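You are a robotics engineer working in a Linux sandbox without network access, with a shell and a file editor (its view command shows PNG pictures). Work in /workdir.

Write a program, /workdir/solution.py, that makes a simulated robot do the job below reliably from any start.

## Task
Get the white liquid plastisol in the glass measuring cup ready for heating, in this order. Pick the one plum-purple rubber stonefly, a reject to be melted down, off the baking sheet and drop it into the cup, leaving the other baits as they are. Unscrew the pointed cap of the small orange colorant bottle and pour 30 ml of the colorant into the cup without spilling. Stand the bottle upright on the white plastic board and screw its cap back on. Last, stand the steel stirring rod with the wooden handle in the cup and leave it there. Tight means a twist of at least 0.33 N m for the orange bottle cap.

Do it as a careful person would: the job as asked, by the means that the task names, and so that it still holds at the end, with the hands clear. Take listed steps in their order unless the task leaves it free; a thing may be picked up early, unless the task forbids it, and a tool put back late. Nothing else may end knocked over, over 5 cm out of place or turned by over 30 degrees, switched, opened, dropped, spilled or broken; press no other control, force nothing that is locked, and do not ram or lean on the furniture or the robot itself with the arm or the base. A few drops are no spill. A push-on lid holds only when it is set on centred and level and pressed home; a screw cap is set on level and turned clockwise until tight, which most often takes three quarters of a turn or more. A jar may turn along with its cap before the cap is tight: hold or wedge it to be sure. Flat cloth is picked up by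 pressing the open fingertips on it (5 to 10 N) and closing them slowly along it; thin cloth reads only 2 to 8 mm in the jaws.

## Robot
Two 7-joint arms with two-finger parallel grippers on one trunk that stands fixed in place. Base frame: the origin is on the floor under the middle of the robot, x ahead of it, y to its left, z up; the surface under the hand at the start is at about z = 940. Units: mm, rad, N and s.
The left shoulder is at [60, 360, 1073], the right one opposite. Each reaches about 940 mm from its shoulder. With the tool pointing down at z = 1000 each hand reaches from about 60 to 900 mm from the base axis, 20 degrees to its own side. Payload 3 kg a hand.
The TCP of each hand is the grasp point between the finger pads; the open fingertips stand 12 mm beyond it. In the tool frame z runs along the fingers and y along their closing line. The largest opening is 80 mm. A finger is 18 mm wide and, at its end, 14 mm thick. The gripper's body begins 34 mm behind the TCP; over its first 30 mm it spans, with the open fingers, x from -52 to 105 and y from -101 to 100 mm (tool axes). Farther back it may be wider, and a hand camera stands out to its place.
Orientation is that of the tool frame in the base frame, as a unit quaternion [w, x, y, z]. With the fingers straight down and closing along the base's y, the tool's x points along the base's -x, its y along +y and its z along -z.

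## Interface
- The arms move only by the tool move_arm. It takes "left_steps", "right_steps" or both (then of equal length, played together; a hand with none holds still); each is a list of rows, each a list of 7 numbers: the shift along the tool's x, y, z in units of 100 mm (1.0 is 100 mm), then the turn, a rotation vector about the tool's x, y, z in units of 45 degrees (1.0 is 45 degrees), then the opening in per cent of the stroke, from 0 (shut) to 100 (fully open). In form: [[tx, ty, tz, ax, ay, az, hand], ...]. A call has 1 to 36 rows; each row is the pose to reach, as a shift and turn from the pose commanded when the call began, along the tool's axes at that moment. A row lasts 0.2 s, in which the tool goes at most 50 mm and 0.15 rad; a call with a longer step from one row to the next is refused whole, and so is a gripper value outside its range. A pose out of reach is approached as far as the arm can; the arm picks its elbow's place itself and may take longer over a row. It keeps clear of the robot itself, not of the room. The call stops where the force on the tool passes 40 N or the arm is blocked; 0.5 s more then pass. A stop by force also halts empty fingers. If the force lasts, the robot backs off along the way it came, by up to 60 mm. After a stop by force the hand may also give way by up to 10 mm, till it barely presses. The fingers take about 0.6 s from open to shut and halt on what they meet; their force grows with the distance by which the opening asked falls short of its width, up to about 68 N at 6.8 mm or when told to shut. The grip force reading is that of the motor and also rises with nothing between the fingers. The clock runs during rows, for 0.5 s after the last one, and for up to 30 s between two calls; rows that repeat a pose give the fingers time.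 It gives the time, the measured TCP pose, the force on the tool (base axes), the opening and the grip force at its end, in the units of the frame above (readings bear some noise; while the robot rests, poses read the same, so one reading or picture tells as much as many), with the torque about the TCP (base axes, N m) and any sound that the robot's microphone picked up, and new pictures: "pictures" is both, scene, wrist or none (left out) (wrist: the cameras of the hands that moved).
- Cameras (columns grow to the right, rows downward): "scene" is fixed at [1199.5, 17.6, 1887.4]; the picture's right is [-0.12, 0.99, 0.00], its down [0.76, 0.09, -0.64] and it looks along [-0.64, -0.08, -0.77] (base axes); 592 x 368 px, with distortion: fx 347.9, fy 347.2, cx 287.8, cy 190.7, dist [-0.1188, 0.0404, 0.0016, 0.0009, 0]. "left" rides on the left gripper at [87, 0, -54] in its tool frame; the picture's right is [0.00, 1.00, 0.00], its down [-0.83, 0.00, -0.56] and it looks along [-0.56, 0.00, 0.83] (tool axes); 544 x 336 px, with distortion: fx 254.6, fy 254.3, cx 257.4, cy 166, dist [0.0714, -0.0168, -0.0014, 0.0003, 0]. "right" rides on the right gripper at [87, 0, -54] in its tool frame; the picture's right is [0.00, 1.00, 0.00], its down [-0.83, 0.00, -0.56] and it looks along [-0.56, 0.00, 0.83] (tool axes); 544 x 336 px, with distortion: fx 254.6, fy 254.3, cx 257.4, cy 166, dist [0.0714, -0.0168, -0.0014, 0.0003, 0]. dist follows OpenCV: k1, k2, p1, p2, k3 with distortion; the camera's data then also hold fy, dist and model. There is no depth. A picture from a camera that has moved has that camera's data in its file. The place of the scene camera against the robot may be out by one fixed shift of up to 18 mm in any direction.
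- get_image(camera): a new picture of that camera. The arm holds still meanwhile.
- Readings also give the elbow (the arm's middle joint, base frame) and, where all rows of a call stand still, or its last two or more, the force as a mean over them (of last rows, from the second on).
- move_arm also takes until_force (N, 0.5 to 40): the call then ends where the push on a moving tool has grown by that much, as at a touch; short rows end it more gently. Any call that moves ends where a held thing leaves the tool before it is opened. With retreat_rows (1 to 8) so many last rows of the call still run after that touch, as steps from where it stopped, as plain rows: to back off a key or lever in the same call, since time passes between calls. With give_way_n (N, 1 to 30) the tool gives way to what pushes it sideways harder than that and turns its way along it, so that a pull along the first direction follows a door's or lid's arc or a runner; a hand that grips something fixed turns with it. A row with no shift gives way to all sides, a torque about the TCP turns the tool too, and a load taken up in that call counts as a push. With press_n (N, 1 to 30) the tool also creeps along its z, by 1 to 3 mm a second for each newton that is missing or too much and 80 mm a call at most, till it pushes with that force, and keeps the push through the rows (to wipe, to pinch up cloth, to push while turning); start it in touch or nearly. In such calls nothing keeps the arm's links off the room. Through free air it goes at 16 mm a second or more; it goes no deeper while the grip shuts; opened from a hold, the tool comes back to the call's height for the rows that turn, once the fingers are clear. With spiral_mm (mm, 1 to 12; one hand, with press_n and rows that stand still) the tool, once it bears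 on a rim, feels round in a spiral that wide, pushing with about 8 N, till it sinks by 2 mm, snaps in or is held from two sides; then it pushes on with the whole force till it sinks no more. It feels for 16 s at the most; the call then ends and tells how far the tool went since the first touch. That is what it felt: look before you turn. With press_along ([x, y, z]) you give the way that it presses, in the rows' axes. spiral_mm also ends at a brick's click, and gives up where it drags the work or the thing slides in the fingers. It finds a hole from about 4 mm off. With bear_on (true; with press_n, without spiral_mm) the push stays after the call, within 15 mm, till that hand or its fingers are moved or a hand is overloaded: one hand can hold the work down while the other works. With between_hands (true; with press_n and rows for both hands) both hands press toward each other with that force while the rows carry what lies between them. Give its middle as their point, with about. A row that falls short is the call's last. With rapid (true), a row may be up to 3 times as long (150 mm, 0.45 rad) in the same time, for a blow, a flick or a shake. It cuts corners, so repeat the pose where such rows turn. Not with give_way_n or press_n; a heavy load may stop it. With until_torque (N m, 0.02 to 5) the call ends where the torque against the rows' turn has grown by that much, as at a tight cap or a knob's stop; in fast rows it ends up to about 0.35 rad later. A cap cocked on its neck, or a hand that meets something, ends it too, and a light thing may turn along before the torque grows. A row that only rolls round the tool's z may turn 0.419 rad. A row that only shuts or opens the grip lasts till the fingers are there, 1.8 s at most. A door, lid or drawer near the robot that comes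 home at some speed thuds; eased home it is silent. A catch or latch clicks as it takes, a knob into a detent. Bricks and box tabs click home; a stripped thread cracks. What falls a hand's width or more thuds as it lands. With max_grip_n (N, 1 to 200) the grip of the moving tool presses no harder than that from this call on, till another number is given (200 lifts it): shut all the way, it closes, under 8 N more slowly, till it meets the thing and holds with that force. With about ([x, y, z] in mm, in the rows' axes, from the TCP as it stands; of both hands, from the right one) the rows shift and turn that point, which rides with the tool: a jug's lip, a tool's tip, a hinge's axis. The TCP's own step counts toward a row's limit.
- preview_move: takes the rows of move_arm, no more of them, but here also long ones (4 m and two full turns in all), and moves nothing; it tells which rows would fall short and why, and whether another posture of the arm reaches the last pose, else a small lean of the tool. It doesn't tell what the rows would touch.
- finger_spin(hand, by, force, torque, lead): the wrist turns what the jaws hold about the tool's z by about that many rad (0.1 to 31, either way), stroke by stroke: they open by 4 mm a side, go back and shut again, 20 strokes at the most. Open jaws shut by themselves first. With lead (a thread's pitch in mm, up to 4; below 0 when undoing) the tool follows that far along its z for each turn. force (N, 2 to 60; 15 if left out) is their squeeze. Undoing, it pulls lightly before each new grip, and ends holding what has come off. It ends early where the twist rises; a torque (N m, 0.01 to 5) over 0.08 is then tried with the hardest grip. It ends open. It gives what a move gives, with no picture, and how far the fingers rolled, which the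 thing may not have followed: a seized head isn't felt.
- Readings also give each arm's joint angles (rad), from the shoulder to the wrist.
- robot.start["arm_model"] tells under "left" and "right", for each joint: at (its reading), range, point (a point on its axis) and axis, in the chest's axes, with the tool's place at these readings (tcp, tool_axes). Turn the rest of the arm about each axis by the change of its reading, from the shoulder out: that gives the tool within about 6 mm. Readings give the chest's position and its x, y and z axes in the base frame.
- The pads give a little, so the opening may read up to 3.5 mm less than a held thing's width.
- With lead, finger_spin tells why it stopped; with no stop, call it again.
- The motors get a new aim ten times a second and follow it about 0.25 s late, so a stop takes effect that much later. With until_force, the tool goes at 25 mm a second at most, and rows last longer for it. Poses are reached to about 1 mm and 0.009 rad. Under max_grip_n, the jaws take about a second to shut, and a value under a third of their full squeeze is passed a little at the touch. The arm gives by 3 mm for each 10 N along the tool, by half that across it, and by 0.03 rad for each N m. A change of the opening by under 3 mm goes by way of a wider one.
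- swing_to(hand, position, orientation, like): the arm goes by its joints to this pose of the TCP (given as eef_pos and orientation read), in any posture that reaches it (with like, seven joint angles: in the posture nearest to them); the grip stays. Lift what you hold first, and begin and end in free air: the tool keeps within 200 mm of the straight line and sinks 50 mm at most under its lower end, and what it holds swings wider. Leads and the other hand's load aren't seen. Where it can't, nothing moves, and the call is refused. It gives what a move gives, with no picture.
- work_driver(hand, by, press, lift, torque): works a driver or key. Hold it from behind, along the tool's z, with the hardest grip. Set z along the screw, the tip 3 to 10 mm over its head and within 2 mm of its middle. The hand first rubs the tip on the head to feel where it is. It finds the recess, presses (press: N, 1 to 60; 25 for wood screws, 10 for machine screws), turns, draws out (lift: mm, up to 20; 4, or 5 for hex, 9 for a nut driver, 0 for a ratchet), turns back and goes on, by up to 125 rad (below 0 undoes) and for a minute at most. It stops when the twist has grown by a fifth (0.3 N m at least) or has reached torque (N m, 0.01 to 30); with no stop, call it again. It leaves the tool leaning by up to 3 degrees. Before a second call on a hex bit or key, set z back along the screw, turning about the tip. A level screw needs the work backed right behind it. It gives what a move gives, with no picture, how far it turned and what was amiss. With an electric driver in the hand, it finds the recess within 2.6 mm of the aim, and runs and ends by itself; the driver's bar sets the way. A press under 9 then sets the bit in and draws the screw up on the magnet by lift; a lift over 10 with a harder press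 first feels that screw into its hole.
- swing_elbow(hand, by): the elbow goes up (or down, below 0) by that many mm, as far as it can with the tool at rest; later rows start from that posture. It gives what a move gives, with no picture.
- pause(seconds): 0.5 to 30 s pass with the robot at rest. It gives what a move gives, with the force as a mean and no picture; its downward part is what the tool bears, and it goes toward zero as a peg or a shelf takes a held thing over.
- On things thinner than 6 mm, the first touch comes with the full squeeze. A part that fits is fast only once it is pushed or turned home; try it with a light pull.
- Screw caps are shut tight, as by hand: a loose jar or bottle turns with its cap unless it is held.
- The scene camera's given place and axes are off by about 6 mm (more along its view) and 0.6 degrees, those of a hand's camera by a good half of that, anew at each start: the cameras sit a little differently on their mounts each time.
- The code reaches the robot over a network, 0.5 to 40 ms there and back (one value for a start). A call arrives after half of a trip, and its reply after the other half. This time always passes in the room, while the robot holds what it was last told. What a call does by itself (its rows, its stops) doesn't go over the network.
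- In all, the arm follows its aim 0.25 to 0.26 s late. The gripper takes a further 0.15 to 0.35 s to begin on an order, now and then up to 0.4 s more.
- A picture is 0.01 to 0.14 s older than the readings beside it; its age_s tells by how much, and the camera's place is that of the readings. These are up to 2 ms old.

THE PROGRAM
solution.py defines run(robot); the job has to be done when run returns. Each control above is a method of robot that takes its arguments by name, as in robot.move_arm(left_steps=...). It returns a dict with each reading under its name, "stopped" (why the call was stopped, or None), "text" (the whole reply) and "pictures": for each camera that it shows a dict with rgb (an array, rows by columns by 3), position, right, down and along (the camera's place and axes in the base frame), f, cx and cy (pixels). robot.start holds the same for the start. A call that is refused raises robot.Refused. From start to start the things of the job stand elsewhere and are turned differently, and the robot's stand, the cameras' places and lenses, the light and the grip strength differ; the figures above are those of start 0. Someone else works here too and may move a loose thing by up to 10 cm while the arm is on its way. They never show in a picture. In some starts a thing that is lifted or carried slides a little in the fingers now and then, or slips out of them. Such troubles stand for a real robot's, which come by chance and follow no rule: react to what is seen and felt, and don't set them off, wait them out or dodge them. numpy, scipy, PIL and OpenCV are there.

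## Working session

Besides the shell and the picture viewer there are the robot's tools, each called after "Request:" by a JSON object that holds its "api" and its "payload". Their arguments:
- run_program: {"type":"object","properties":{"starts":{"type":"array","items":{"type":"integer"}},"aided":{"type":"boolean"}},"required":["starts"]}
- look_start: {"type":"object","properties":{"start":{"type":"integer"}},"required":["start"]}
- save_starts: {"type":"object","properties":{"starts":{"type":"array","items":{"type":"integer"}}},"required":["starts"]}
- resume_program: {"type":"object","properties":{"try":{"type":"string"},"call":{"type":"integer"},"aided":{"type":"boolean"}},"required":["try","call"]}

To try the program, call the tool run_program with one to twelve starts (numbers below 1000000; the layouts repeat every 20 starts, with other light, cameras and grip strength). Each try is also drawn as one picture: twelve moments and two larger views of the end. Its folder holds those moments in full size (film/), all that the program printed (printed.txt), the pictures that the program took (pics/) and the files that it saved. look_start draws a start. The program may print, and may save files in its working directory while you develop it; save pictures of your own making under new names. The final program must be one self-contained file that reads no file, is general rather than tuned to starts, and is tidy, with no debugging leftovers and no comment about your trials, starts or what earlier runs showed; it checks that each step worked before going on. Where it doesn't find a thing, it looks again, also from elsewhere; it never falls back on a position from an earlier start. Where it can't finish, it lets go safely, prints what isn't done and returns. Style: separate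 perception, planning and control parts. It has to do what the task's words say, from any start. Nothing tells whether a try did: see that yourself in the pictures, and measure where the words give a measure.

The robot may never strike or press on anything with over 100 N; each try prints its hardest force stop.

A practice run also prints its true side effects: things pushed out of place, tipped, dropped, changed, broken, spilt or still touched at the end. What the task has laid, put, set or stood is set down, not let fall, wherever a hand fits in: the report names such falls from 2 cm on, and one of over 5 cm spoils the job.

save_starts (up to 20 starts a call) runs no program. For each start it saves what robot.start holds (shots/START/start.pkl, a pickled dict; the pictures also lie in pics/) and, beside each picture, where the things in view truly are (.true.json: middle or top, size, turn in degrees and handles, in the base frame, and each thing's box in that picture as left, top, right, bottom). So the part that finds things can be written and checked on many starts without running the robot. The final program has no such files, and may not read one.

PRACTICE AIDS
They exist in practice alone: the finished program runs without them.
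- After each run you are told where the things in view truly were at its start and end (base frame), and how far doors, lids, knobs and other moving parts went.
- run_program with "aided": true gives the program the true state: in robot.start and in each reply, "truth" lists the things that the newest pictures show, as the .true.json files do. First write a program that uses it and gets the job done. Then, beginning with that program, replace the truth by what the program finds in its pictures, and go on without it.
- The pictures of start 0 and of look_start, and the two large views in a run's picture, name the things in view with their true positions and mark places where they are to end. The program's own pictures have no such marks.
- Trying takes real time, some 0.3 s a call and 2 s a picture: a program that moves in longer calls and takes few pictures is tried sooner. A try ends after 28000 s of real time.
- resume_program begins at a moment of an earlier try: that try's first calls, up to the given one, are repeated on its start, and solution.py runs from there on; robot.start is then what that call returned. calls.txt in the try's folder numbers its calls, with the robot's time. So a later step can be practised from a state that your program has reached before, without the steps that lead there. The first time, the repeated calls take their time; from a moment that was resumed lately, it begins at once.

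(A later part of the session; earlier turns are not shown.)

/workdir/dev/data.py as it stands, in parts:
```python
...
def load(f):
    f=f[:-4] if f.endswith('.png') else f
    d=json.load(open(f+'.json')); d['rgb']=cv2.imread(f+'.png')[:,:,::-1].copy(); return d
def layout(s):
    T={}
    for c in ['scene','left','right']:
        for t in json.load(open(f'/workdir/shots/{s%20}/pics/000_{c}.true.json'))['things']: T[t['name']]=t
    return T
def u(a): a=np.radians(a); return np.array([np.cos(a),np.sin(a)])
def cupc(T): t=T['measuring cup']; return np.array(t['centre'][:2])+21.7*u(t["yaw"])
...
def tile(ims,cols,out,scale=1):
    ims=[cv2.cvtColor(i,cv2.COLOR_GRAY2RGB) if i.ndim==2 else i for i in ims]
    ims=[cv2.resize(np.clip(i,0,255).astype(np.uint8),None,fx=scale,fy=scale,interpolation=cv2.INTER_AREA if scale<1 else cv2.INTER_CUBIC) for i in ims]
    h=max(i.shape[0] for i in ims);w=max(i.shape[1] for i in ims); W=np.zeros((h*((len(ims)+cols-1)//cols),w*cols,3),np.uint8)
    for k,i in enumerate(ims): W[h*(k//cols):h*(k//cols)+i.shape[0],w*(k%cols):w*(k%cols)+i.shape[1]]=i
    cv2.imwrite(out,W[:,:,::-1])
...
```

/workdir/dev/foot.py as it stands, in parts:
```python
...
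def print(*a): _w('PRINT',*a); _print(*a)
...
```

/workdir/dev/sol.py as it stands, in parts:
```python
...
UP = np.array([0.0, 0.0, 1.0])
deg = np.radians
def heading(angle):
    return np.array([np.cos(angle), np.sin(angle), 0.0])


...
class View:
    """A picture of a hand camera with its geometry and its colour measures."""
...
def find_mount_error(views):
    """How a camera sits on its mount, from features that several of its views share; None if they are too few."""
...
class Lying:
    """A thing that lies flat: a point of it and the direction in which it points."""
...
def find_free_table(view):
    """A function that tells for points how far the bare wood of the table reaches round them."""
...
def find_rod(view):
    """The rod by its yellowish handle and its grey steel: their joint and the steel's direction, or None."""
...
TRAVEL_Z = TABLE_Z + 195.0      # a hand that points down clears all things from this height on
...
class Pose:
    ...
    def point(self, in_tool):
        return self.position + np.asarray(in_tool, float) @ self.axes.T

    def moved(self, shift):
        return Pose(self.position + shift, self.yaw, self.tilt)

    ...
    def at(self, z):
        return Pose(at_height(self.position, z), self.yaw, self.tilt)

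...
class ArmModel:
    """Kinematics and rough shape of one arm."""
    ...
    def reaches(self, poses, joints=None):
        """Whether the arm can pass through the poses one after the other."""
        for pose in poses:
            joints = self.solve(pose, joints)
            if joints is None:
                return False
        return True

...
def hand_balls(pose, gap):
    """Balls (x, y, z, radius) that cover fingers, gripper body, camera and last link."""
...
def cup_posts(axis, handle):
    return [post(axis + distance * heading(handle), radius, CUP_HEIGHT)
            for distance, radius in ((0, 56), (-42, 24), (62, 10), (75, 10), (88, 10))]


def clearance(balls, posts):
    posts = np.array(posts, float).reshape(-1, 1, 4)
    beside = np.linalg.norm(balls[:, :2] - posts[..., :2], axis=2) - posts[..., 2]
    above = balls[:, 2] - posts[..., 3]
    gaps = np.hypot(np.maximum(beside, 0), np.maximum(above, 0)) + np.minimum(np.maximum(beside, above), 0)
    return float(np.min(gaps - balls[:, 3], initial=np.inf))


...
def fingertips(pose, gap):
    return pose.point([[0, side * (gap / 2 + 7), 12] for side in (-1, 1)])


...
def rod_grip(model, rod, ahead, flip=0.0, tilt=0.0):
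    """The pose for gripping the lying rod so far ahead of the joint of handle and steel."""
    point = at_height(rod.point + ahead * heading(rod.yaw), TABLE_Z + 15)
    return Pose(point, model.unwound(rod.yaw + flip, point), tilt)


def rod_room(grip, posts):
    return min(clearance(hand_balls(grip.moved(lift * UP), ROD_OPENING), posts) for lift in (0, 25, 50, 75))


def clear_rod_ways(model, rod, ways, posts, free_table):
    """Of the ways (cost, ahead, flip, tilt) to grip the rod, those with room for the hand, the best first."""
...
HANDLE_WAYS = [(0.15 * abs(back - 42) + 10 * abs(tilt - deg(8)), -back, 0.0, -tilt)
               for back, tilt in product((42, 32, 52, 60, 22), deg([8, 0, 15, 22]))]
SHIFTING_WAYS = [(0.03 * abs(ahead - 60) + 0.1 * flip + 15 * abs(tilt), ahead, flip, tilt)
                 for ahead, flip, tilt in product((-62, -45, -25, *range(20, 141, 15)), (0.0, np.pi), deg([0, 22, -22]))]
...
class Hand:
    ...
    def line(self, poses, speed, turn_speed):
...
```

View /workdir/dev/o.png

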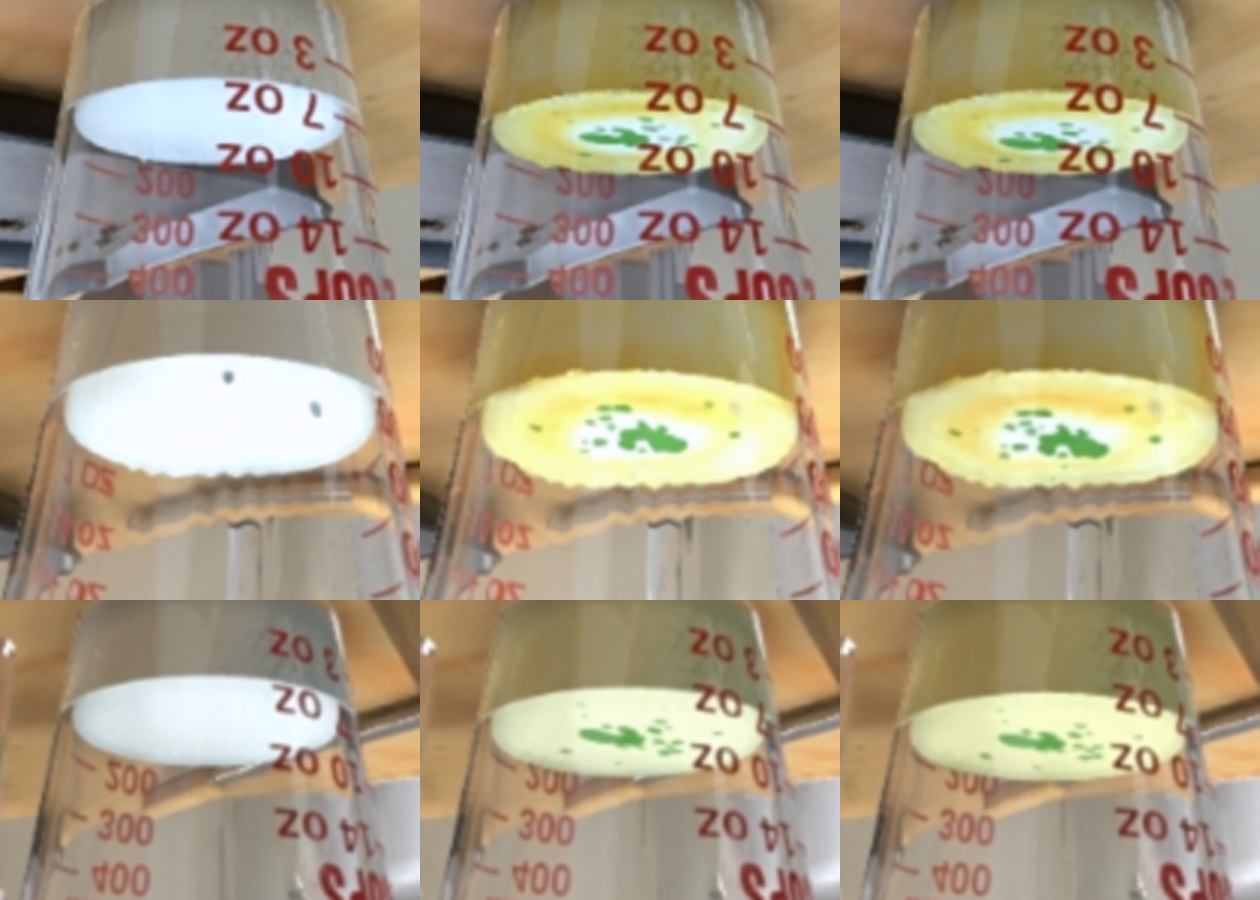

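Request:
{"api": "run_program", "payload": {"starts": [290,291,292,293,294,295,296,297,298,299]}}

```text
start 290: the program ran to its end; ended at 462 s after 220 calls; force stops 0; side effects: none; picture: runs/052_start290/film.png
truly, at the start (base frame, mm): plum stonefly middle [739.0, 183.0, 947.0], turned 37.0 degrees; measuring cup middle [408.0, 7.0, 998.0], turned 34.0 degrees; orange colorant bottle middle [553.0, -162.0, 1003.0], turned -160.0 degrees; white board top [778.0, -297.0, 950.0], turned -45.0 degrees; stirring rod middle [374.0, 105.0, 948.0], turned 45.0 degrees; orange bottle cap middle [553.0, -162.0, 1080.0], turned -160.0 degrees
truly, at the end (base frame, mm): measuring cup middle [408.0, 7.0, 998.0], turned 34.0 degrees; orange colorant bottle middle [683.0, -245.0, 1014.0], turned -150.0 degrees; white board top [778.0, -297.0, 950.0], turned -45.0 degrees; stirring rod middle [405.0, -9.0, 1035.0], turned 53.0 degrees; black stonefly middle [675.0, 321.0, 947.0], turned 10.0 degrees; black stonefly middle [695.0, 358.0, 947.0], turned 5.0 degrees; brown stonefly middle [737.0, 324.0, 947.0], turned 125.0 degrees
truly, parts that move: hook drawer slides from 0 (shut) to 300 (open) mm: 0 at the start, 0 to 0 on the way, 0 at the end; tool drawer slides from 0 (shut) to 300 (open) mm: 0 at the start, 0 to 0 on the way, 0 at the end
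The level in the cup has risen by 19.5 ml in all.
The level in the cup has risen by 31.5 ml in all.
Done.

start 291: the program ran to its end; ended at 559 s after 266 calls; force stops 0; side effects: none; picture: runs/052_start291/film.png
truly, at the start (base frame, mm): plum stonefly middle [704.0, 218.0, 947.0], turned 37.0 degrees; measuring cup middle [416.0, 110.0, 998.0], turned -142.0 degrees; orange colorant bottle middle [380.0, -40.0, 1003.0], turned 120.0 degrees; white board top [743.0, -261.0, 950.0], turned -45.0 degrees; stirring rod middle [388.0, 251.0, 948.0], turned 39.0 degrees; orange bottle cap middle [380.0, -40.0, 1080.0], turned 120.0 degrees; tub lid middle [703.0, 91.0, 999.0], turned -45.0 degrees; plastic board middle [743.0, -261.0, 945.0], turned -45.0 degrees; plastisol puck middle [703.0, 91.0, 967.0], turned -45.0 degrees; bait tub middle [703.0, 91.0, 974.0], turned -45.0 degrees; black stonefly middle [640.0, 357.0, 947.0], turned 10.0 degrees
truly, at the end (base frame, mm): measuring cup middle [416.0, 110.0, 998.0], turned -142.0 degrees; orange colorant bottle middle [662.0, -220.0, 1014.0], turned 138.0 degrees; white board top [743.0, -261.0, 950.0], turned -45.0 degrees; stirring rod middle [386.0, 220.0, 948.0], turned 38.0 degrees; black stonefly middle [640.0, 357.0, 947.0], turned 10.0 degrees; black stonefly middle [659.0, 393.0, 947.0], turned 5.0 degrees; brown stonefly middle [701.0, 359.0, 947.0], turned 125.0 degrees; brown stonefly middle [725.0, 324.0, 947.0], turned 105.0 degrees
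truly, parts that move: hook drawer slides from 0 (shut) to 300 (open) mm: 0 at the start, 0 to 0 on the way, 0 at the end; tool drawer slides from 0 (shut) to 300 (open) mm: 0 at the start, 0 to 0 on the way, 0 at the end
The level in the cup has risen by 20.0 ml in all.
The level in the cup has risen by 31.1 ml in all.
Trying again: the fingers came down on something beside the rod.
Trying again: the fingers came down on something beside the rod.
Trying again: there is no room to shift the rod.
Trying again: there is no room to shift the rod.
Trying again: there is no room to shift the rod.
Trying again: there is no room to shift the rod.
Not done: standing the rod in the cup. Reason: there is no room to shift the rod.

start 292: the program ran to its end; ended at 483 s after 205 calls; force stops 0; side effects: none; picture: runs/052_start292/film.png
truly, at the start (base frame, mm): plum stonefly middle [704.0, 289.0, 947.0], turned 37.0 degrees; measuring cup middle [496.0, 117.0, 998.0], turned -41.0 degrees; orange colorant bottle middle [378.0, 76.0, 1003.0], turned 151.0 degrees; white board top [743.0, -191.0, 950.0], turned -45.0 degrees; stirring rod middle [307.0, 186.0, 948.0], turned 63.0 degrees; orange bottle cap middle [378.0, 76.0, 1080.0], turned 151.0 degrees
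truly, at the end (base frame, mm): measuring cup middle [496.0, 117.0, 998.0], turned -41.0 degrees; orange colorant bottle middle [633.0, -171.0, 1014.0], turned -141.0 degrees; white board top [743.0, -191.0, 950.0], turned -45.0 degrees; stirring rod middle [499.0, 73.0, 1035.0], turned 74.0 degrees; black stonefly middle [640.0, 427.0, 947.0], turned 10.0 degrees; black stonefly middle [659.0, 464.0, 947.0], turned 5.0 degrees; brown stonefly middle [701.0, 430.0, 947.0], turned 125.0 degrees; tub lid middle [703.0, 161.0, 999.0], turned -45.0 degrees; brown stonefly middle [725.0, 395.0, 947.0], turned 105.0 degrees; plastisol puck middle [703.0, 161.0, 967.0], turned -45.0 degrees; bait tub middle [703.0, 161.0, 974.0], turned -45.0 degrees
truly, parts that move: tool drawer slides from 0 (shut) to 300 (open) mm: 0 at the start, 0 to 0 on the way, 0 at the end; hook drawer slides from 0 (shut) to 300 (open) mm: 0 at the start, 0 to 0 on the way, 0 at the end
The level in the cup has risen by 20.5 ml in all.
The level in the cup has risen by 33.4 ml in all.
Done.

start 293: the program ran to its end; ended at 425 s after 199 calls; force stops 0; side effects: none; picture: runs/052_start293/film.png
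truly, at the start (base frame, mm): plum stonefly middle [739.0, 254.0, 947.0], turned 37.0 degrees; measuring cup middle [399.0, 54.0, 998.0], turned -126.0 degrees; orange colorant bottle middle [523.0, 19.0, 1003.0], turned 48.0 degrees; white board top [778.0, -226.0, 950.0], turned -45.0 degrees; stirring rod middle [499.0, 148.0, 948.0], turned 132.0 degrees; orange bottle cap middle [523.0, 19.0, 1080.0], turned 48.0 degrees; tub lid middle [738.0, 126.0, 999.0], turned -45.0 degrees; plastisol puck middle [738.0, 126.0, 967.0], turned -45.0 degrees; bait tub middle [738.0, 126.0, 974.0], turned -45.0 degrees; black stonefly middle [675.0, 392.0, 947.0], turned 10.0 degrees; baking sheet middle [788.0, 231.0, 952.0], turned -43.0 degrees; black stonefly middle [695.0, 428.0, 947.0], turned 5.0 degrees; brown stonefly middle [761.0, 359.0, 947.0], turned 105.0 degrees; brown stonefly middle [737.0, 395.0, 947.0], turned 125.0 degrees; amber grub middle [807.0, 117.0, 949.0]
truly, at the end (base frame, mm): measuring cup middle [399.0, 54.0, 998.0], turned -126.0 degrees; orange colorant bottle middle [682.0, -183.0, 1014.0], turned 73.0 degrees; white board top [778.0, -226.0, 950.0], turned -45.0 degrees; stirring rod middle [354.0, 31.0, 1035.0], turned 15.0 degrees; black stonefly middle [675.0, 392.0, 947.0], turned 10.0 degrees
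truly, parts that move: tool drawer slides from 0 (shut) to 300 (open) mm: 0 at the start, 0 to 0 on the way, 0 at the end; hook drawer slides from 0 (shut) to 300 (open) mm: 0 at the start, 0 to 0 on the way, 0 at the end
The level in the cup has risen by 16.7 ml in all.
The level in the cup has risen by 29.7 ml in all.
Done.

start 294: the program ran to its end; ended at 416 s after 200 calls; force stops 0; side effects: none; picture: runs/052_start294/film.png
truly, at the start (base frame, mm): plum stonefly middle [704.0, 289.0, 947.0], turned 37.0 degrees; measuring cup middle [435.0, 144.0, 998.0], turned 125.0 degrees; orange colorant bottle middle [506.0, -76.0, 1003.0], turned 147.0 degrees; white board top [743.0, -191.0, 950.0], turned -45.0 degrees; stirring rod middle [338.0, 211.0, 948.0], turned 45.0 degrees; orange bottle cap middle [506.0, -76.0, 1080.0], turned 147.0 degrees; tub lid middle [703.0, 161.0, 999.0], turned -45.0 degrees
truly, at the end (base frame, mm): measuring cup middle [435.0, 144.0, 998.0], turned 125.0 degrees; orange colorant bottle middle [676.0, -168.0, 1014.0], turned 165.0 degrees; white board top [743.0, -191.0, 950.0], turned -45.0 degrees; stirring rod middle [411.0, 129.0, 1035.0], turned 68.0 degrees; black stonefly middle [640.0, 427.0, 947.0], turned 10.0 degrees; brown stonefly middle [701.0, 430.0, 947.0], turned 125.0 degrees; tub lid middle [703.0, 161.0, 999.0], turned -45.0 degrees; brown stonefly middle [725.0, 395.0, 947.0], turned 105.0 degrees; plastisol puck middle [703.0, 161.0, 967.0], turned -45.0 degrees; bait tub middle [703.0, 161.0, 974.0], turned -45.0 degrees
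truly, parts that move: tool drawer slides from 0 (shut) to 300 (open) mm: 0 at the start, 0 to 0 on the way, 0 at the end; hook drawer slides from 0 (shut) to 300 (open) mm: 0 at the start, 0 to 0 on the way, 0 at the end
The level in the cup has risen by 21.4 ml in all.
The level in the cup has risen by 30.8 ml in all.
Done.

start 295: the program ran to its end; ended at 460 s after 221 calls; force stops 0; side effects: none; picture: runs/052_start295/film.png
truly, at the start (base frame, mm): plum stonefly middle [739.0, 254.0, 947.0], turned 37.0 degrees; measuring cup middle [488.0, 82.0, 998.0], turned -121.0 degrees; orange colorant bottle middle [555.0, -50.0, 1003.0], turned 60.0 degrees; white board top [778.0, -226.0, 950.0], turned -45.0 degrees; stirring rod middle [346.0, 140.0, 948.0], turned -123.0 degrees; orange bottle cap middle [555.0, -50.0, 1080.0], turned 60.0 degrees; tub lid middle [738.0, 126.0, 999.0], turned -45.0 degrees; black stonefly middle [675.0, 392.0, 947.0], turned 10.0 degrees; plastic board middle [778.0, -226.0, 945.0], turned -45.0 degrees; plastisol puck middle [738.0, 126.0, 967.0], turned -45.0 degrees; bait tub middle [738.0, 126.0, 974.0], turned -45.0 degrees
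truly, at the end (base frame, mm): measuring cup middle [488.0, 82.0, 998.0], turned -121.0 degrees; orange colorant bottle middle [720.0, -220.0, 1014.0], turned 76.0 degrees; white board top [778.0, -226.0, 950.0], turned -45.0 degrees; stirring rod middle [447.0, 49.0, 1035.0], turned 23.0 degrees; black stonefly middle [675.0, 392.0, 947.0], turned 10.0 degrees; black stonefly middle [695.0, 428.0, 947.0], turned 5.0 degrees; brown stonefly middle [737.0, 395.0, 947.0], turned 125.0 degrees; brown stonefly middle [761.0, 359.0, 947.0], turned 105.0 degrees
truly, parts that move: hook drawer slides from 0 (shut) to 300 (open) mm: 0 at the start, 0 to 0 on the way, 0 at the end; tool drawer slides from 0 (shut) to 300 (open) mm: 0 at the start, 0 to 0 on the way, 0 at the end
The level in the cup has risen by 21.2 ml in all.
The level in the cup has risen by 30.3 ml in all.
Trying again: the rod is not where it was.
Done.

start 296: the program ran to its end; ended at 428 s after 197 calls; force stops 0; side effects: none; picture: runs/052_start296/film.png
truly, at the start (base frame, mm): plum stonefly middle [704.0, 218.0, 947.0], turned 37.0 degrees; measuring cup middle [432.0, 41.0, 998.0], turned -121.0 degrees; orange colorant bottle middle [548.0, -40.0, 1003.0], turned 8.0 degrees; white board top [742.0, -262.0, 950.0], turned -45.0 degrees; stirring rod middle [339.0, 141.0, 948.0], turned 45.0 degrees; orange bottle cap middle [548.0, -40.0, 1080.0], turned 8.0 degrees; tub lid middle [703.0, 90.0, 999.0], turned -45.0 degrees; plastisol puck middle [703.0, 90.0, 967.0], turned -45.0 degrees; bait tub middle [703.0, 90.0, 974.0], turned -45.0 degrees; black stonefly middle [640.0, 356.0, 947.0], turned 10.0 degrees; brown stonefly middle [725.0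, 324.0, 947.0], turned 105.0 degrees; brown stonefly middle [701.0, 359.0, 947.0], turned 125.0 degrees; black stonefly middle [659.0, 393.0, 947.0], turned 5.0 degrees; baking sheet middle [752.0, 195.0, 952.0], turned -43.0 degrees; plastic board middle [742.0, -262.0, 945.0], turned -45.0 degrees; amber grub middle [771.0, 81.0, 949.0]
truly, at the end (base frame, mm): measuring cup middle [432.0, 41.0, 998.0], turned -121.0 degrees; orange colorant bottle middle [679.0, -238.0, 1014.0], turned 24.0 degrees; white board top [743.0, -262.0, 950.0], turned -45.0 degrees; stirring rod middle [389.0, 15.0, 1035.0], turned 14.0 degrees; black stonefly middle [640.0, 356.0, 947.0], turned 10.0 degrees; black stonefly middle [659.0, 393.0, 947.0], turned 5.0 degrees; brown stonefly middle [701.0, 359.0, 947.0], turned 125.0 degrees; brown stonefly middle [725.0, 324.0, 947.0], turned 105.0 degrees
truly, parts that move: hook drawer slides from 0 (shut) to 300 (open) mm: 0 at the start, 0 to 0 on the way, 0 at the end; tool drawer slides from 0 (shut) to 300 (open) mm: 0 at the start, 0 to 0 on the way, 0 at the end
The level in the cup has risen by 22.2 ml in all.
The level in the cup has risen by 30.9 ml in all.
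Done.

start 297: the program ran to its end; ended at 422 s after 194 calls; force stops 0; side effects: none; picture: runs/052_start297/film.png
truly, at the start (base frame, mm): plum stonefly middle [704.0, 218.0, 947.0], turned 37.0 degrees; measuring cup middle [415.0, -13.0, 998.0], turned -78.0 degrees; orange colorant bottle middle [589.0, 26.0, 1003.0], turned -52.0 degrees; white board top [743.0, -261.0, 950.0], turned -45.0 degrees; stirring rod middle [338.0, 141.0, 948.0], turned 45.0 degrees; orange bottle cap middle [589.0, 26.0, 1080.0], turned -52.0 degrees; black stonefly middle [640.0, 357.0, 947.0], turned 10.0 degrees; black stonefly middle [659.0, 393.0, 947.0], turned 5.0 degrees; brown stonefly middle [701.0, 359.0, 947.0], turned 125.0 degrees; brown stonefly middle [725.0, 324.0, 947.0], turned 105.0 degrees; tub lid middle [703.0, 91.0, 999.0], turned -45.0 degrees; baking sheet middle [752.0, 195.0, 952.0], turned -43.0 degrees; plastisol puck middle [703.0, 91.0, 967.0], turned -45.0 degrees; bait tub middle [703.0, 91.0, 974.0], turned -45.0 degrees; lime stonefly middle [815.0, 240.0, 948.0]; lime stonefly middle [835.0, 259.0, 948.0]
truly, at the end (base frame, mm): measuring cup middle [415.0, -13.0, 998.0], turned -78.0 degrees; orange colorant bottle middle [697.0, -260.0, 1014.0], turned -38.0 degrees; white board top [743.0, -261.0, 950.0], turned -45.0 degrees; stirring rod middle [393.0, -55.0, 1035.0], turned 43.0 degrees
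truly, parts that move: hook drawer slides from 0 (shut) to 300 (open) mm: 0 at the start, 0 to 0 on the way, 0 at the end; tool drawer slides from 0 (shut) to 300 (open) mm: 0 at the start, 0 to 0 on the way, 0 at the end
The level in the cup has risen by 20.3 ml in all.
The level in the cup has risen by 29.7 ml in all.
Done.

start 298: the program ran to its end; ended at 445 s after 203 calls; force stops 0; side effects: none; picture: runs/052_start298/film.png
truly, at the start (base frame, mm): plum stonefly middle [739.0, 183.0, 947.0], turned 37.0 degrees; measuring cup middle [482.0, 10.0, 998.0], turned -38.0 degrees; orange colorant bottle middle [563.0, -105.0, 1003.0], turned 141.0 degrees; white board top [778.0, -297.0, 950.0], turned -45.0 degrees; stirring rod middle [374.0, 105.0, 948.0], turned 45.0 degrees; orange bottle cap middle [563.0, -105.0, 1080.0], turned 141.0 degrees; tub lid middle [738.0, 55.0, 999.0], turned -45.0 degrees
truly, at the end (base frame, mm): measuring cup middle [482.0, 10.0, 998.0], turned -38.0 degrees; orange colorant bottle middle [683.0, -302.0, 1014.0], turned 152.0 degrees; white board top [778.0, -297.0, 950.0], turned -45.0 degrees; stirring rod middle [481.0, -32.0, 1035.0], turned 56.0 degrees; black stonefly middle [675.0, 321.0, 947.0], turned 10.0 degrees; orange bottle cap middle [683.0, -302.0, 1091.0], turned -129.0 degrees
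truly, parts that move: hook drawer slides from 0 (shut) to 300 (open) mm: 0 at the start, 0 to 0 on the way, 0 at the end; tool drawer slides from 0 (shut) to 300 (open) mm: 0 at the start, 0 to 0 on the way, 0 at the end
The level in the cup has risen by 21.4 ml in all.
The level in the cup has risen by 30.0 ml in all.
Done.

start 299: the program ran to its end; ended at 516 s after 220 calls; force stops 0; side effects: none; picture: runs/052_start299/film.png
truly, at the start (base frame, mm): plum stonefly middle [704.0, 218.0, 947.0], turned 37.0 degrees; measuring cup middle [418.0, 5.0, 998.0], turned 82.0 degrees; orange colorant bottle middle [558.0, -97.0, 1003.0], turned -94.0 degrees; white board top [743.0, -261.0, 950.0], turned -45.0 degrees; stirring rod middle [440.0, 170.0, 948.0], turned 128.0 degrees; orange bottle cap middle [558.0, -97.0, 1080.0], turned -94.0 degrees; tub lid middle [703.0, 91.0, 999.0], turned -45.0 degrees
truly, at the end (base frame, mm): measuring cup middle [418.0, 5.0, 998.0], turned 82.0 degrees; orange colorant bottle middle [668.0, -229.0, 1014.0], turned -74.0 degrees; white board top [743.0, -261.0, 950.0], turned -45.0 degrees; stirring rod middle [399.0, -1.0, 1035.0], turned 47.0 degrees; black stonefly middle [640.0, 357.0, 947.0], turned 10.0 degrees; black stonefly middle [659.0, 393.0, 947.0], turned 5.0 degrees; brown stonefly middle [701.0, 359.0, 947.0], turned 125.0 degrees; brown stonefly middle [725.0, 324.0, 947.0], turned 105.0 degrees
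truly, parts that move: hook drawer slides from 0 (shut) to 300 (open) mm: 0 at the start, 0 to 0 on the way, 0 at the end; tool drawer slides from 0 (shut) to 300 (open) mm: 0 at the start, 0 to 0 on the way, 0 at the end
The level in the cup has risen by 20.4 ml in all.
The spots on the liquid have risen by 9.1 ml more.
Done.
```

```bash
cd /workdir; ls runs/052_start291/pics/*.png | sed 's/.*\///' | tr '\n' ' '; sed -n 160,225p runs/052_start291/calls.txt | tr '\n' ';'; python3 - <<'E'
import sys; sys.path.insert(0,'dev')
from data import *
fs=sorted(glob.glob('runs/052_start291/pics/*.png')); k=max(i for i,f in enumerate(fs) if 'right' in f)
print(fs[k+1:k+10])
tile([load(f)['rgb'] for f in fs[k+1:k+10]],3,'dev/o.png',0.85)
E
```

```text
000_left.png 000_right.png 000_scene.png 003_right.png 006_right.png 008_right.png 011_right.png 013_right.png 018_left.png 021_left.png 023_left.png 026_left.png 028_left.png 031_left.png 033_left.png 041_left.png 043_left.png 054_left.png 058_left.png 062_left.png 068_left.png 073_right.png 079_right.png 083_right.png 126_right.png 130_left.png 136_left.png 141_right.png 142_left.png 145_right.png 149_right.png 155_right.png 159_left.png 168_left.png 173_right.png 212_right.png 216_left.png 218_left.png 220_left.png 222_left.png 233_left.png 235_left.png 237_left.png 240_left.png 242_left.png 252_left.png 254_left.png 256_left.png 258_left.png 262_left.png 264_left.png 266_left.png 269_left.png 273_left.png 275_left.png 277_left.png 279_left.png 283_left.png 285_left.png 288_left.png 290_left.png 294_left.png 296_left.png 298_left.png 300_left.png 160 321.0 s move_arm;161 322.3 s move_arm;162 334.1 s move_arm;163 335.3 s move_arm;164 336.5 s move_arm;165 337.6 s move_arm;166 376.6 s finger_spin;167 377.7 s move_arm;168 379.1 s move_arm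;169 380.6 s move_arm;170 383.5 s swing_to;171 384.7 s move_arm;172 385.9 s move_arm;173 387.2 s move_arm;174 390.0 s move_arm;175 392.5 s move_arm;176 395.9 s swing_to;177 400.7 s move_arm;178 400.7 s get_image;179 402.0 s move_arm;180 404.0 s swing_to;181 408.5 s move_arm;182 408.6 s get_image;183 410.6 s move_arm;184 410.7 s get_image;185 415.1 s move_arm;186 415.2 s get_image;187 418.0 s move_arm;188 418.1 s get_image;189 421.8 s move_arm;190 423.9 s move_arm;191 424.8 s move_arm;192 425.8 s move_arm;193 429.1 s move_arm;194 431.5 s move_arm;195 433.0 s move_arm;196 435.0 s swing_to;197 438.3 s move_arm;198 438.3 s get_image;199 440.4 s move_arm;200 440.5 s get_image;201 443.3 s move_arm;202 443.4 s get_image;203 447.2 s move_arm;204 447.2 s get_image;205 450.2 s move_arm;206 450.2 s get_image;207 455.4 s move_arm;208 458.1 s move_arm;209 460.3 s move_arm;210 462.0 s move_arm;211 464.0 s move_arm;212 465.5 s move_arm;213 469.1 s swing_to;214 472.3 s move_arm;215 472.3 s get_image;216 473.8 s move_arm;217 473.8 s get_image;218 477.4 s move_arm;219 477.4 s get_image;220 480.3 s move_arm;221 480.3 s get_image;222 483.6 s move_arm;223 485.3 s swing_to;224 488.5 s move_arm;225 488.5 s get_image;['runs/052_start291/pics/216_left.png', 'runs/052_start291/pics/218_left.png', 'runs/052_start291/pics/220_left.png', 'runs/052_start291/pics/222_left.png', 'runs/052_start291/pics/233_left.png', 'runs/052_start291/pics/235_left.png', 'runs/052_start291/pics/237_left.png', 'runs/052_start291/pics/240_left.png', 'runs/052_start291/pics/242_left.png']
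```

View /workdir/dev/o.png

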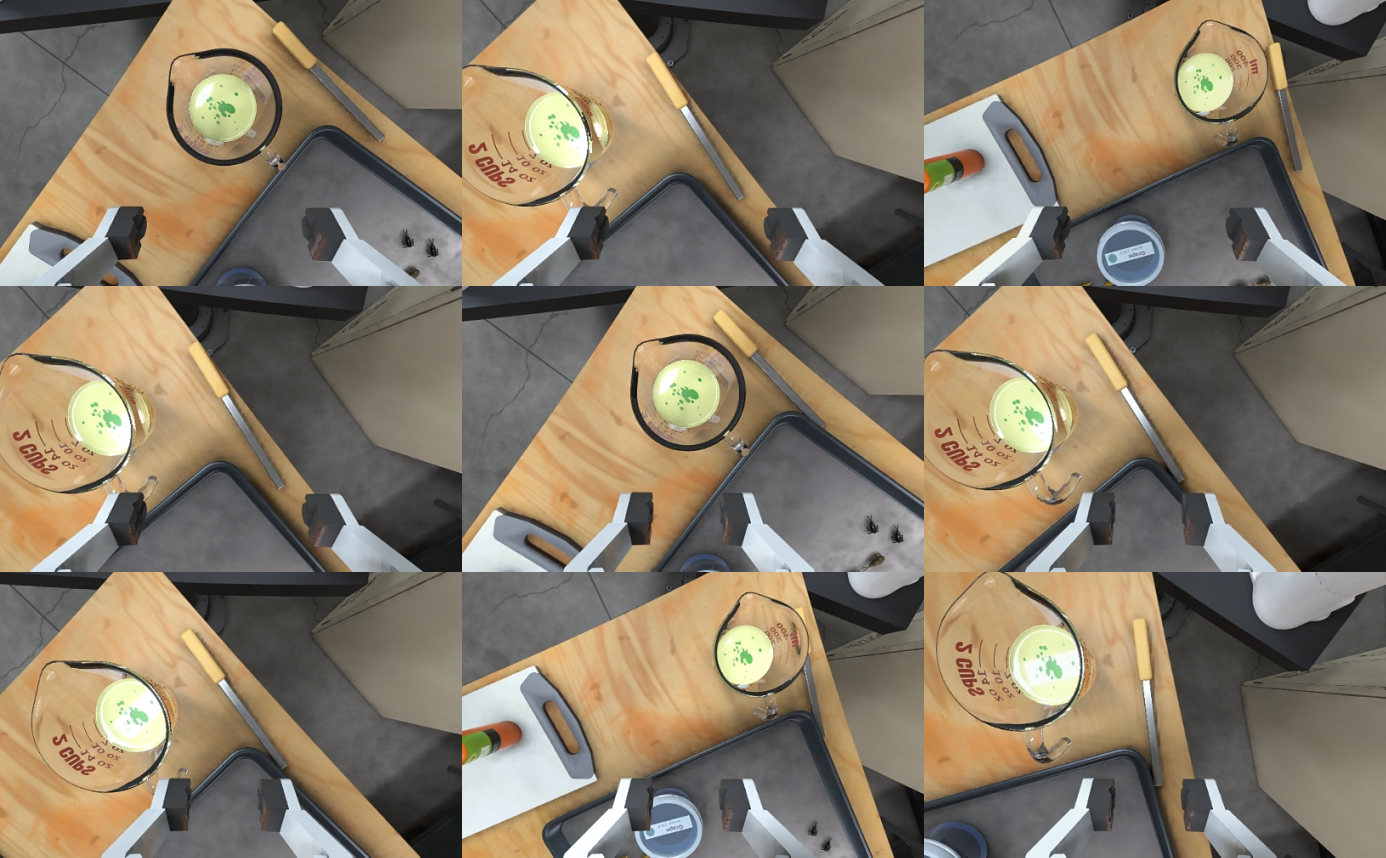

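```bash
cd /workdir; grep -l "rod" dev/mc*.py; cat dev/mc2.py | head -60; python3 - <<'E'
import sys; sys.path.insert(0,'dev')
from data import *
for s in (11,0,7,9):
    for k,t in layout(s).items():
        if k in('baking sheet','plastic board','white board') or 'bench' in k or 'table' in k: print(s,t)
E
```

```text
dev/mc.py
dev/mc2.py
dev/mc5.py
import sys; sys.path.insert(0,'/workdir/dev')
import sol,numpy as np,time,itertools
from sol import *
from data import *
np.set_printoptions(precision=2,suppress=True)
st=pickle.load(open(f'/workdir/shots/0/start.pkl','rb')); L=ArmModel(st,'left'); R=ArmModel(st,'right')
A=np.array([u(135),u(45)])
cases=[((-760,390),(371,-36),151),((-760,340),(364,7),133),((-760,340),(356,15),164),((-760,390),(371,1),51),((-760,340),(370,33),247),((-760,390),(396,-70),349),((-760,390),(401,-36),93),((-760,340),(397,48),311)]
for off,c,h in cases[int(sys.argv[1])::2]:
    off=np.array(off); W=lambda p,z=940.:np.r_[(off+np.array(p))@A,z]
    cup=W(c); board=Lying(W([0,0],951.),deg(135)); posts=cup_posts(cup,deg(h))+[post(W([277,220]),57,65)]
    toward,inward=board_directions(L,board); res=[]
    for hs,along,across,swing,lean in product((1,-1),(105,85,58,30,0,-30),(-68,-35,0,35,68),deg(np.arange(0,91,7.5)),deg([0,10,20])):
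        spot=board.point+along*toward+across*inward; outward=L.outward(spot)
        pose=Pose(spot+BODY_GRIP*UP,outward+hs*(np.pi-swing),np.pi/2+lean)
        if clearance(hand_balls(pose,80),posts)<0: continue
        j=L.solve(pose,[-outward,0.9,0,1.1,2.4*hs,0.6,0.5*hs],0.15)
        if j is None: continue
        res.append((round(stand_room(L,pose,j,board,posts)),hs,along,across,round(np.degrees(swing)),round(np.degrees(lean)),round(j[3],2),round(j[5],2),R.reaches([Pose(spot+z*UP,R.unwound(pose.yaw,spot)) for z in (131,221)])))
    print(off,c,h)
    for lean in (0,10,20): print('  ',sorted([r for r in res if r[5]==lean and r[-1]],reverse=True)[:3])
11 {'name': 'white board', 'top': [742.0, -262.0, 950.0], 'size': [260.0, 190.0], 'yaw': -45.0}
11 {'name': 'baking sheet', 'centre': [752.0, 195.0, 952.0], 'size': [516.0, 380.0, 25.0], 'yaw': -43.0, 'tilt': 0, 'foot_top_z': [940.0, 965.0], 'box': [304, 39, 548, 270]}
0 {'name': 'white board', 'top': [778.0, -297.0, 950.0], 'size': [260.0, 190.0], 'yaw': -45.0}
7 {'name': 'white board', 'top': [778.0, -226.0, 950.0], 'size': [260.0, 190.0], 'yaw': -45.0}
7 {'name': 'baking sheet', 'centre': [788.0, 231.0, 952.0], 'size': [516.0, 380.0, 25.0], 'yaw': -43.0, 'tilt': 0, 'foot_top_z': [940.0, 965.0], 'box': [334, 74, 548, 285]}
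7 {'name': 'plastic board', 'centre': [778.0, -226.0, 945.0], 'size': [394.0, 225.0, 11.0], 'yaw': -45.0, 'tilt': 0, 'foot_top_z': [940.0, 951.0], 'box': [168, 85, 373, 253]}
9 {'name': 'white board', 'top': [742.0, -191.0, 950.0], 'size': [260.0, 190.0], 'yaw': -45.0}
9 {'name': 'baking sheet', 'centre': [752.0, 266.0, 952.0], 'size': [516.0, 380.0, 25.0], 'yaw': -43.0, 'tilt': 0, 'foot_top_z': [940.0, 965.0], 'box': [287, 32, 549, 268]}
```

```bash
cd /workdir; cat dev/mc5.py; head -30 dev/mc.py
```

```text
import sys; sys.path.insert(0,'/workdir/dev')
import sol,numpy as np,time,itertools,collections
from sol import *
from data import *
np.set_printoptions(precision=0,suppress=True,linewidth=200)
st=pickle.load(open(f'/workdir/shots/0/start.pkl','rb')); L=ArmModel(st,'left')
A=np.array([u(135),u(45)]); rng=np.random.default_rng(1)
def grip(rod,ahead,flip,tilt):
    h=max(15,2+12*np.cos(tilt)+9*abs(np.sin(tilt)))
    p=at_height(rod.point+ahead*heading(rod.yaw),TABLE_Z+h); return Pose(p,L.unwound(rod.yaw+flip,p),tilt)
def ok(rod,ways,posts):
    for w in ways:
        g=grip(rod,*w)
        if rod_room(g,posts)>=0 and L.reaches([g.at(TRAVEL_Z),g]): return w
sets={'handle':[w[1:] for w in HANDLE_WAYS],'steel':[w[1:] for w in STEEL_WAYS],
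 'tip':[(a,f,0.) for a in (142,-25,-45,-63) for f in (0,np.pi)],
 't20':[(a,f,deg(t)) for a in (60,90,120,142,-25,-45,-63) for f in (0,np.pi) for t in (20,-20)],
 't35':[(a,f,deg(t)) for a in (60,90,120,142,-25,-45,-63) for f in (0,np.pi) for t in (35,-35)],
 't45':[(a,f,deg(t)) for a in (60,90,120,142,-25,-45,-63) for f in (0,np.pi) for t in (45,)]}
cnt=collections.Counter()
for k in range(600):
    T=layout(k%20); cup=np.r_[cupc(T),940.]; h=deg(T['measuring cup']['yaw']+180); b=np.array(T['white board']['top'])
    r=T['stirring rod']; yaw=deg(r['yaw']); 
    if k<20: print(k,r['centre'],r['yaw'],cup,round(np.degrees(h)))
    a=rng.uniform(0,6.28); c=np.r_[r['centre'][:2],948.]+rng.uniform(40,105)*heading(a); yaw+=deg(rng.uniform(-15,15))
    rod=Lying(c-39*heading(yaw),yaw); line=rod.point+np.arange(-72,151,6.)[:,None]*heading(yaw)
    t=(line[:,:2]-b[:2])@A.T
    if np.linalg.norm(line[:,:2]-cup[:2],axis=1).min()<60 or t[:,0].max()>640 or t[:,1].min()<-140 or (t[:,1].max()>125 and t[t[:,1]>125,0].min()<545): continue
    posts=cup_posts(cup,h)
    res=next((n for n,w in sets.items() if ok(rod,w,posts)),'none'); cnt[res]+=1
print(cnt)
rod=Lying(np.array([454.,-70.5,948]),1.21); posts=cup_posts(np.array([420,26.,940]),4.57)
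for n,w in sets.items(): print(n,ok(rod,w,posts))
import sys; sys.path.insert(0,'/workdir/dev')
import sol,numpy as np,time,itertools
from sol import *
from data import *
np.set_printoptions(precision=0,suppress=True)
rng=np.random.default_rng(int(sys.argv[1]))
st=pickle.load(open(f'/workdir/shots/0/start.pkl','rb')); L=ArmModel(st,'left'); R=ArmModel(st,'right')
A=np.array([u(135),u(45)])
for k in range(int(sys.argv[2])):
    off=np.array([rng.choice([-760,-709,-659]),rng.choice([340,390])])
    W=lambda p,z=940.:np.r_[(off+np.array(p))@A,z]
    c=[rng.uniform(350,515),rng.uniform(-95,62)]; cup=W(c); h=rng.uniform(0,6.28)
    while True:
        b=[rng.uniform(220,480),rng.uniform(-110,100)]
        if clearance(np.array([[*W(b),22]]),cup_posts(cup,h))>10: break
    bottle=W(b); board=Lying(W([0,0],951.),deg(135)); posts=cup_posts(cup,h)+[post(W([277,220]),57,65)]
    t0=time.time(); S=plan_stand(L,R,board,posts,(1,-1)); msg=[] if time.time()-t0<6 else ['slow %.0f'%(time.time()-t0)]
    if S is None: msg.append('NOSTAND')
    else:
        tw,iw=board_directions(L,board); o=L.outward(S.pose.position); SJ=L.solve(S.pose,[-o,0.9,0,1.1,2.4*S.hand_side,0.6,0.5*S.hand_side],0.15); room=stand_room(L,S.pose,SJ,board,posts); cr=S.cap_rest.position-board.point
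        if room<12 or S.hand_side<0 or cr@iw<-45: msg.append(('stand',int(S.hand_side),round((S.pose.position-board.point)@tw),round((S.pose.position-board.point)@iw),round(room),'cap',round(cr@tw),round(cr@iw)))
        base,axis=np.array([-57.,0,0]),np.array([1.,0,0]); yaw=L.outward(cup)+S.hand_side*deg(100)
        tp=lambda p:pour_pose(cup,yaw,deg(p),base,axis); j=SJ; a=S.pose
        for p in [S.pose.at(HANDOVER_Z),tp(20).moved(40*UP),tp(45),tp(60),tp(75),tp(107),tp(75)]:
            for s in np.linspace(0.2,1,5):
                j=None if j is None else L.solve(a.towards(p,s),j)
            a=p
        if j is None: msg.append('NOPOUR')
        else:
            sw=swept_balls(L,[tp(60),tp(75),tp(107)],j,42); g=plan_gauge(R,cup,h,posts,sw)
```

```bash
cd /workdir; cat > dev/mc6.py <<'E'
import sys; sys.path.insert(0,'/workdir/dev')
import sol,numpy as np,time,itertools,collections
from sol import *
from data import *
np.set_printoptions(precision=0,suppress=True,linewidth=200)
st=pickle.load(open(f'/workdir/shots/0/start.pkl','rb')); L=ArmModel(st,'left')
A=np.array([u(135),u(45)]); A2=np.array([u(137),u(47)])
def world(s):
    T=layout(s); b=np.array(T['white board']['top'][:2])
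    def sheet(p):
        q=np.abs((np.asarray(p)[...,:2]-b-[10,457])@A2.T)-[258-30,190-30]
        return np.linalg.norm(np.maximum(q,0),axis=-1)+np.minimum(q.max(-1),0)-30
    def table(p):
        t=(np.asarray(p)[...,:2]-b)@A.T; return np.minimum(630-t[...,0],t[...,1]+135)
    return T,np.r_[cupc(T),940.],deg(T['measuring cup']['yaw']+180),sheet,table
def samples(n,seed=1):
    rng=np.random.default_rng(seed); k=0
    while k<n:
        T,cup,h,sheet,table=world(k%20); r=T['stirring rod']; yaw=deg(r['yaw'])
        a=rng.uniform(0,6.28); c=np.r_[r['centre'][:2],948.]+rng.uniform(25,100)*heading(a); yaw+=deg(rng.uniform(-15,15))
        rod=Lying(c-39*heading(yaw),yaw); line=rod.point+np.arange(-72,151,6.)[:,None]*heading(yaw)
        if np.linalg.norm(line[:,:2]-cup[:2],axis=1).min()<55 or table(line).min()<-10 or sheet(line).min()<5: continue
        yield k%20,rod,cup,h,sheet,table
        k+=1
if __name__=='__main__':
    def ok(rod,ways,posts,sheet,opening):
        for ahead,flip,tilt in ways:
            op=opening if ahead>0 else max(opening,28)
            g=rod_grip(L,rod,ahead,flip,tilt)
            feet=g.point([[x,s*(op/2+y),z] for x in(-9,9) for s in(-1,1) for y,z in((0,12),(14,12),(16,-8))])
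            if sheet(feet).min()>1 and min(clearance(hand_balls(g.moved(l*UP),op),posts) for l in(0,25,50,75))>=0 and L.reaches([g.at(TRAVEL_Z),g]): return True
    H=[w[1:] for w in HANDLE_WAYS]; S=[w[1:] for w in SHIFTING_WAYS]
    S2=[(a,f,deg(t)) for a in(-64,*range(20,146,7)) for f in(0,np.pi) for t in(0,22,-22,35,45)]
    cnt=collections.Counter(); bad=collections.Counter()
    for s,rod,cup,h,sheet,table in samples(400):
        posts=cup_posts(cup,h)
        res=next((n for n,w,o in(('handle',H,34),('shift',S,34),('narrow',S,20),('more',S2,20)) if ok(rod,w,posts,sheet,o)),'none'); cnt[res]+=1
        if res not in('handle','shift'): bad[s]+=1
    print(cnt,bad)
E
time python3 dev/mc6.py
```

```text
Counter({'handle': 250, 'shift': 139, 'more': 8, 'none': 3}) Counter({4: 7, 14: 3, 15: 1})
real	0m14.590s
user	0m14.566s
sys	0m0.135s
```

```bash
cd /workdir; cat > dev/s5.py <<'E'
import sys; sys.path.insert(0,'/workdir/dev')
from mc6 import *
import warnings; warnings.simplefilter('ignore')
np.set_printoptions(precision=1,suppress=True,linewidth=200)
r='/workdir/runs/052_start291/pics/'
fs=sorted(glob.glob(r+'*left.png')); err=find_mount_error([View(load(f),0,np.zeros(6)) for f in fs[1:7]])
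T,cup,h,sheet,table=world(11); posts=cup_posts(cup,h)
for f,g in(('222_left',80),('237_left',34),('242_left',34)):
    v=View(load(r+f),g,err); rod=find_rod(v); ft=find_free_table(v); print(f,rod.point,np.degrees(rod.yaw))
    for w in islice(clear_rod_ways(L,rod,SHIFTING_WAYS,posts,ft),8):
        g=rod_grip(L,rod,*w); print('  ',np.array(w),'room %.0f'%rod_room(g,posts),'free',ft(fingertips(g,34)),'sheet',sheet(fingertips(g,34)),'table',table(fingertips(g,34)))
E
python3 dev/s5.py
```

```text
222_left [359.6 225.1 948. ] 40.5
   [110.   0.   0.] room 49 free [14.9  5.6] sheet [13.2 60.9] table [47.7 -0.1]
   [95.  0.  0.] room 37 free [16.1  4.7] sheet [14.9 62.6] table [46.5 -1.3]
   [125.   0.   0.] room 62 free [11.   6.4] sheet [11.5 59.2] table [48.9  1. ]
   [80.  0.  0.] room 26 free [18.1  3.4] sheet [17.4 64.4] table [45.4 -2.5]
   [65.  0.  0.] room 19 free [18.5  2.4] sheet [23.8 67.7] table [44.2 -3.7]
   [110.    3.1   0. ] room 49 free [ 5.6 14.9] sheet [60.9 13.2] table [-0.1 47.7]
   [95.   3.1  0. ] room 37 free [ 4.7 16.1] sheet [62.6 14.9] table [-1.3 46.5]
   [125.    3.1   0. ] room 62 free [ 6.4 11. ] sheet [59.2 11.5] table [ 1.  48.9]
237_left [357.2 194.3 948. ] 40.0
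   [110.   0.   0.] room 18 free [ 0.  21.3] sheet [-6.7 40.6] table [68.8 21. ]
   [110.    3.1   0. ] room 18 free [21.3  0. ] sheet [40.6 -6.7] table [21.  68.8]
   [125.   0.   0.] room 32 free [ 0.  21.1] sheet [-8.8 38.8] table [70.1 22.3]
   [125.    3.1   0. ] room 32 free [21.1  0. ] sheet [38.8 -8.8] table [22.3 70.1]
   [140.   0.   0.] room 46 free [ 0.  22.6] sheet [-10.7  37. ] table [71.4 23.6]
   [140.    3.1   0. ] room 46 free [22.6  0. ] sheet [ 37.  -10.7] table [23.6 71.4]
   [95.   0.   0.4] room 22 free [ 7.9 20.4] sheet [ 4.1 45. ] table [67.1 19.3]
   [95.   3.1 -0.4] room 22 free [20.4  7.9] sheet [45.   4.1] table [19.3 67.1]
242_left [357.4 195.3 948. ] 39.0
   [110.   0.   0.] room 17 free [ 0.  17.4] sheet [-8.1 39.2] table [70.1 22.4]
   [110.    3.1   0. ] room 17 free [17.4  0. ] sheet [39.2 -8.1] table [22.4 70.1]
   [125.   0.   0.] room 31 free [0.  3.1] sheet [-10.4  37.1] table [71.7 23.9]
   [125.    3.1   0. ] room 31 free [3.1 0. ] sheet [ 37.1 -10.4] table [23.9 71.7]
   [140.   0.   0.] room 45 free [0. 0.] sheet [-12.5  35. ] table [73.2 25.5]
   [140.    3.1   0. ] room 45 free [0. 0.] sheet [ 35.  -12.5] table [25.5 73.2]
   [95.   0.   0.4] room 21 free [ 7.2 19.2] sheet [ 3.3 43.7] table [68.1 20.3]
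   [95.   3.1 -0.4] room 21 free [19.2  7.2] sheet [43.7  3.3] table [20.3 68.1]
```

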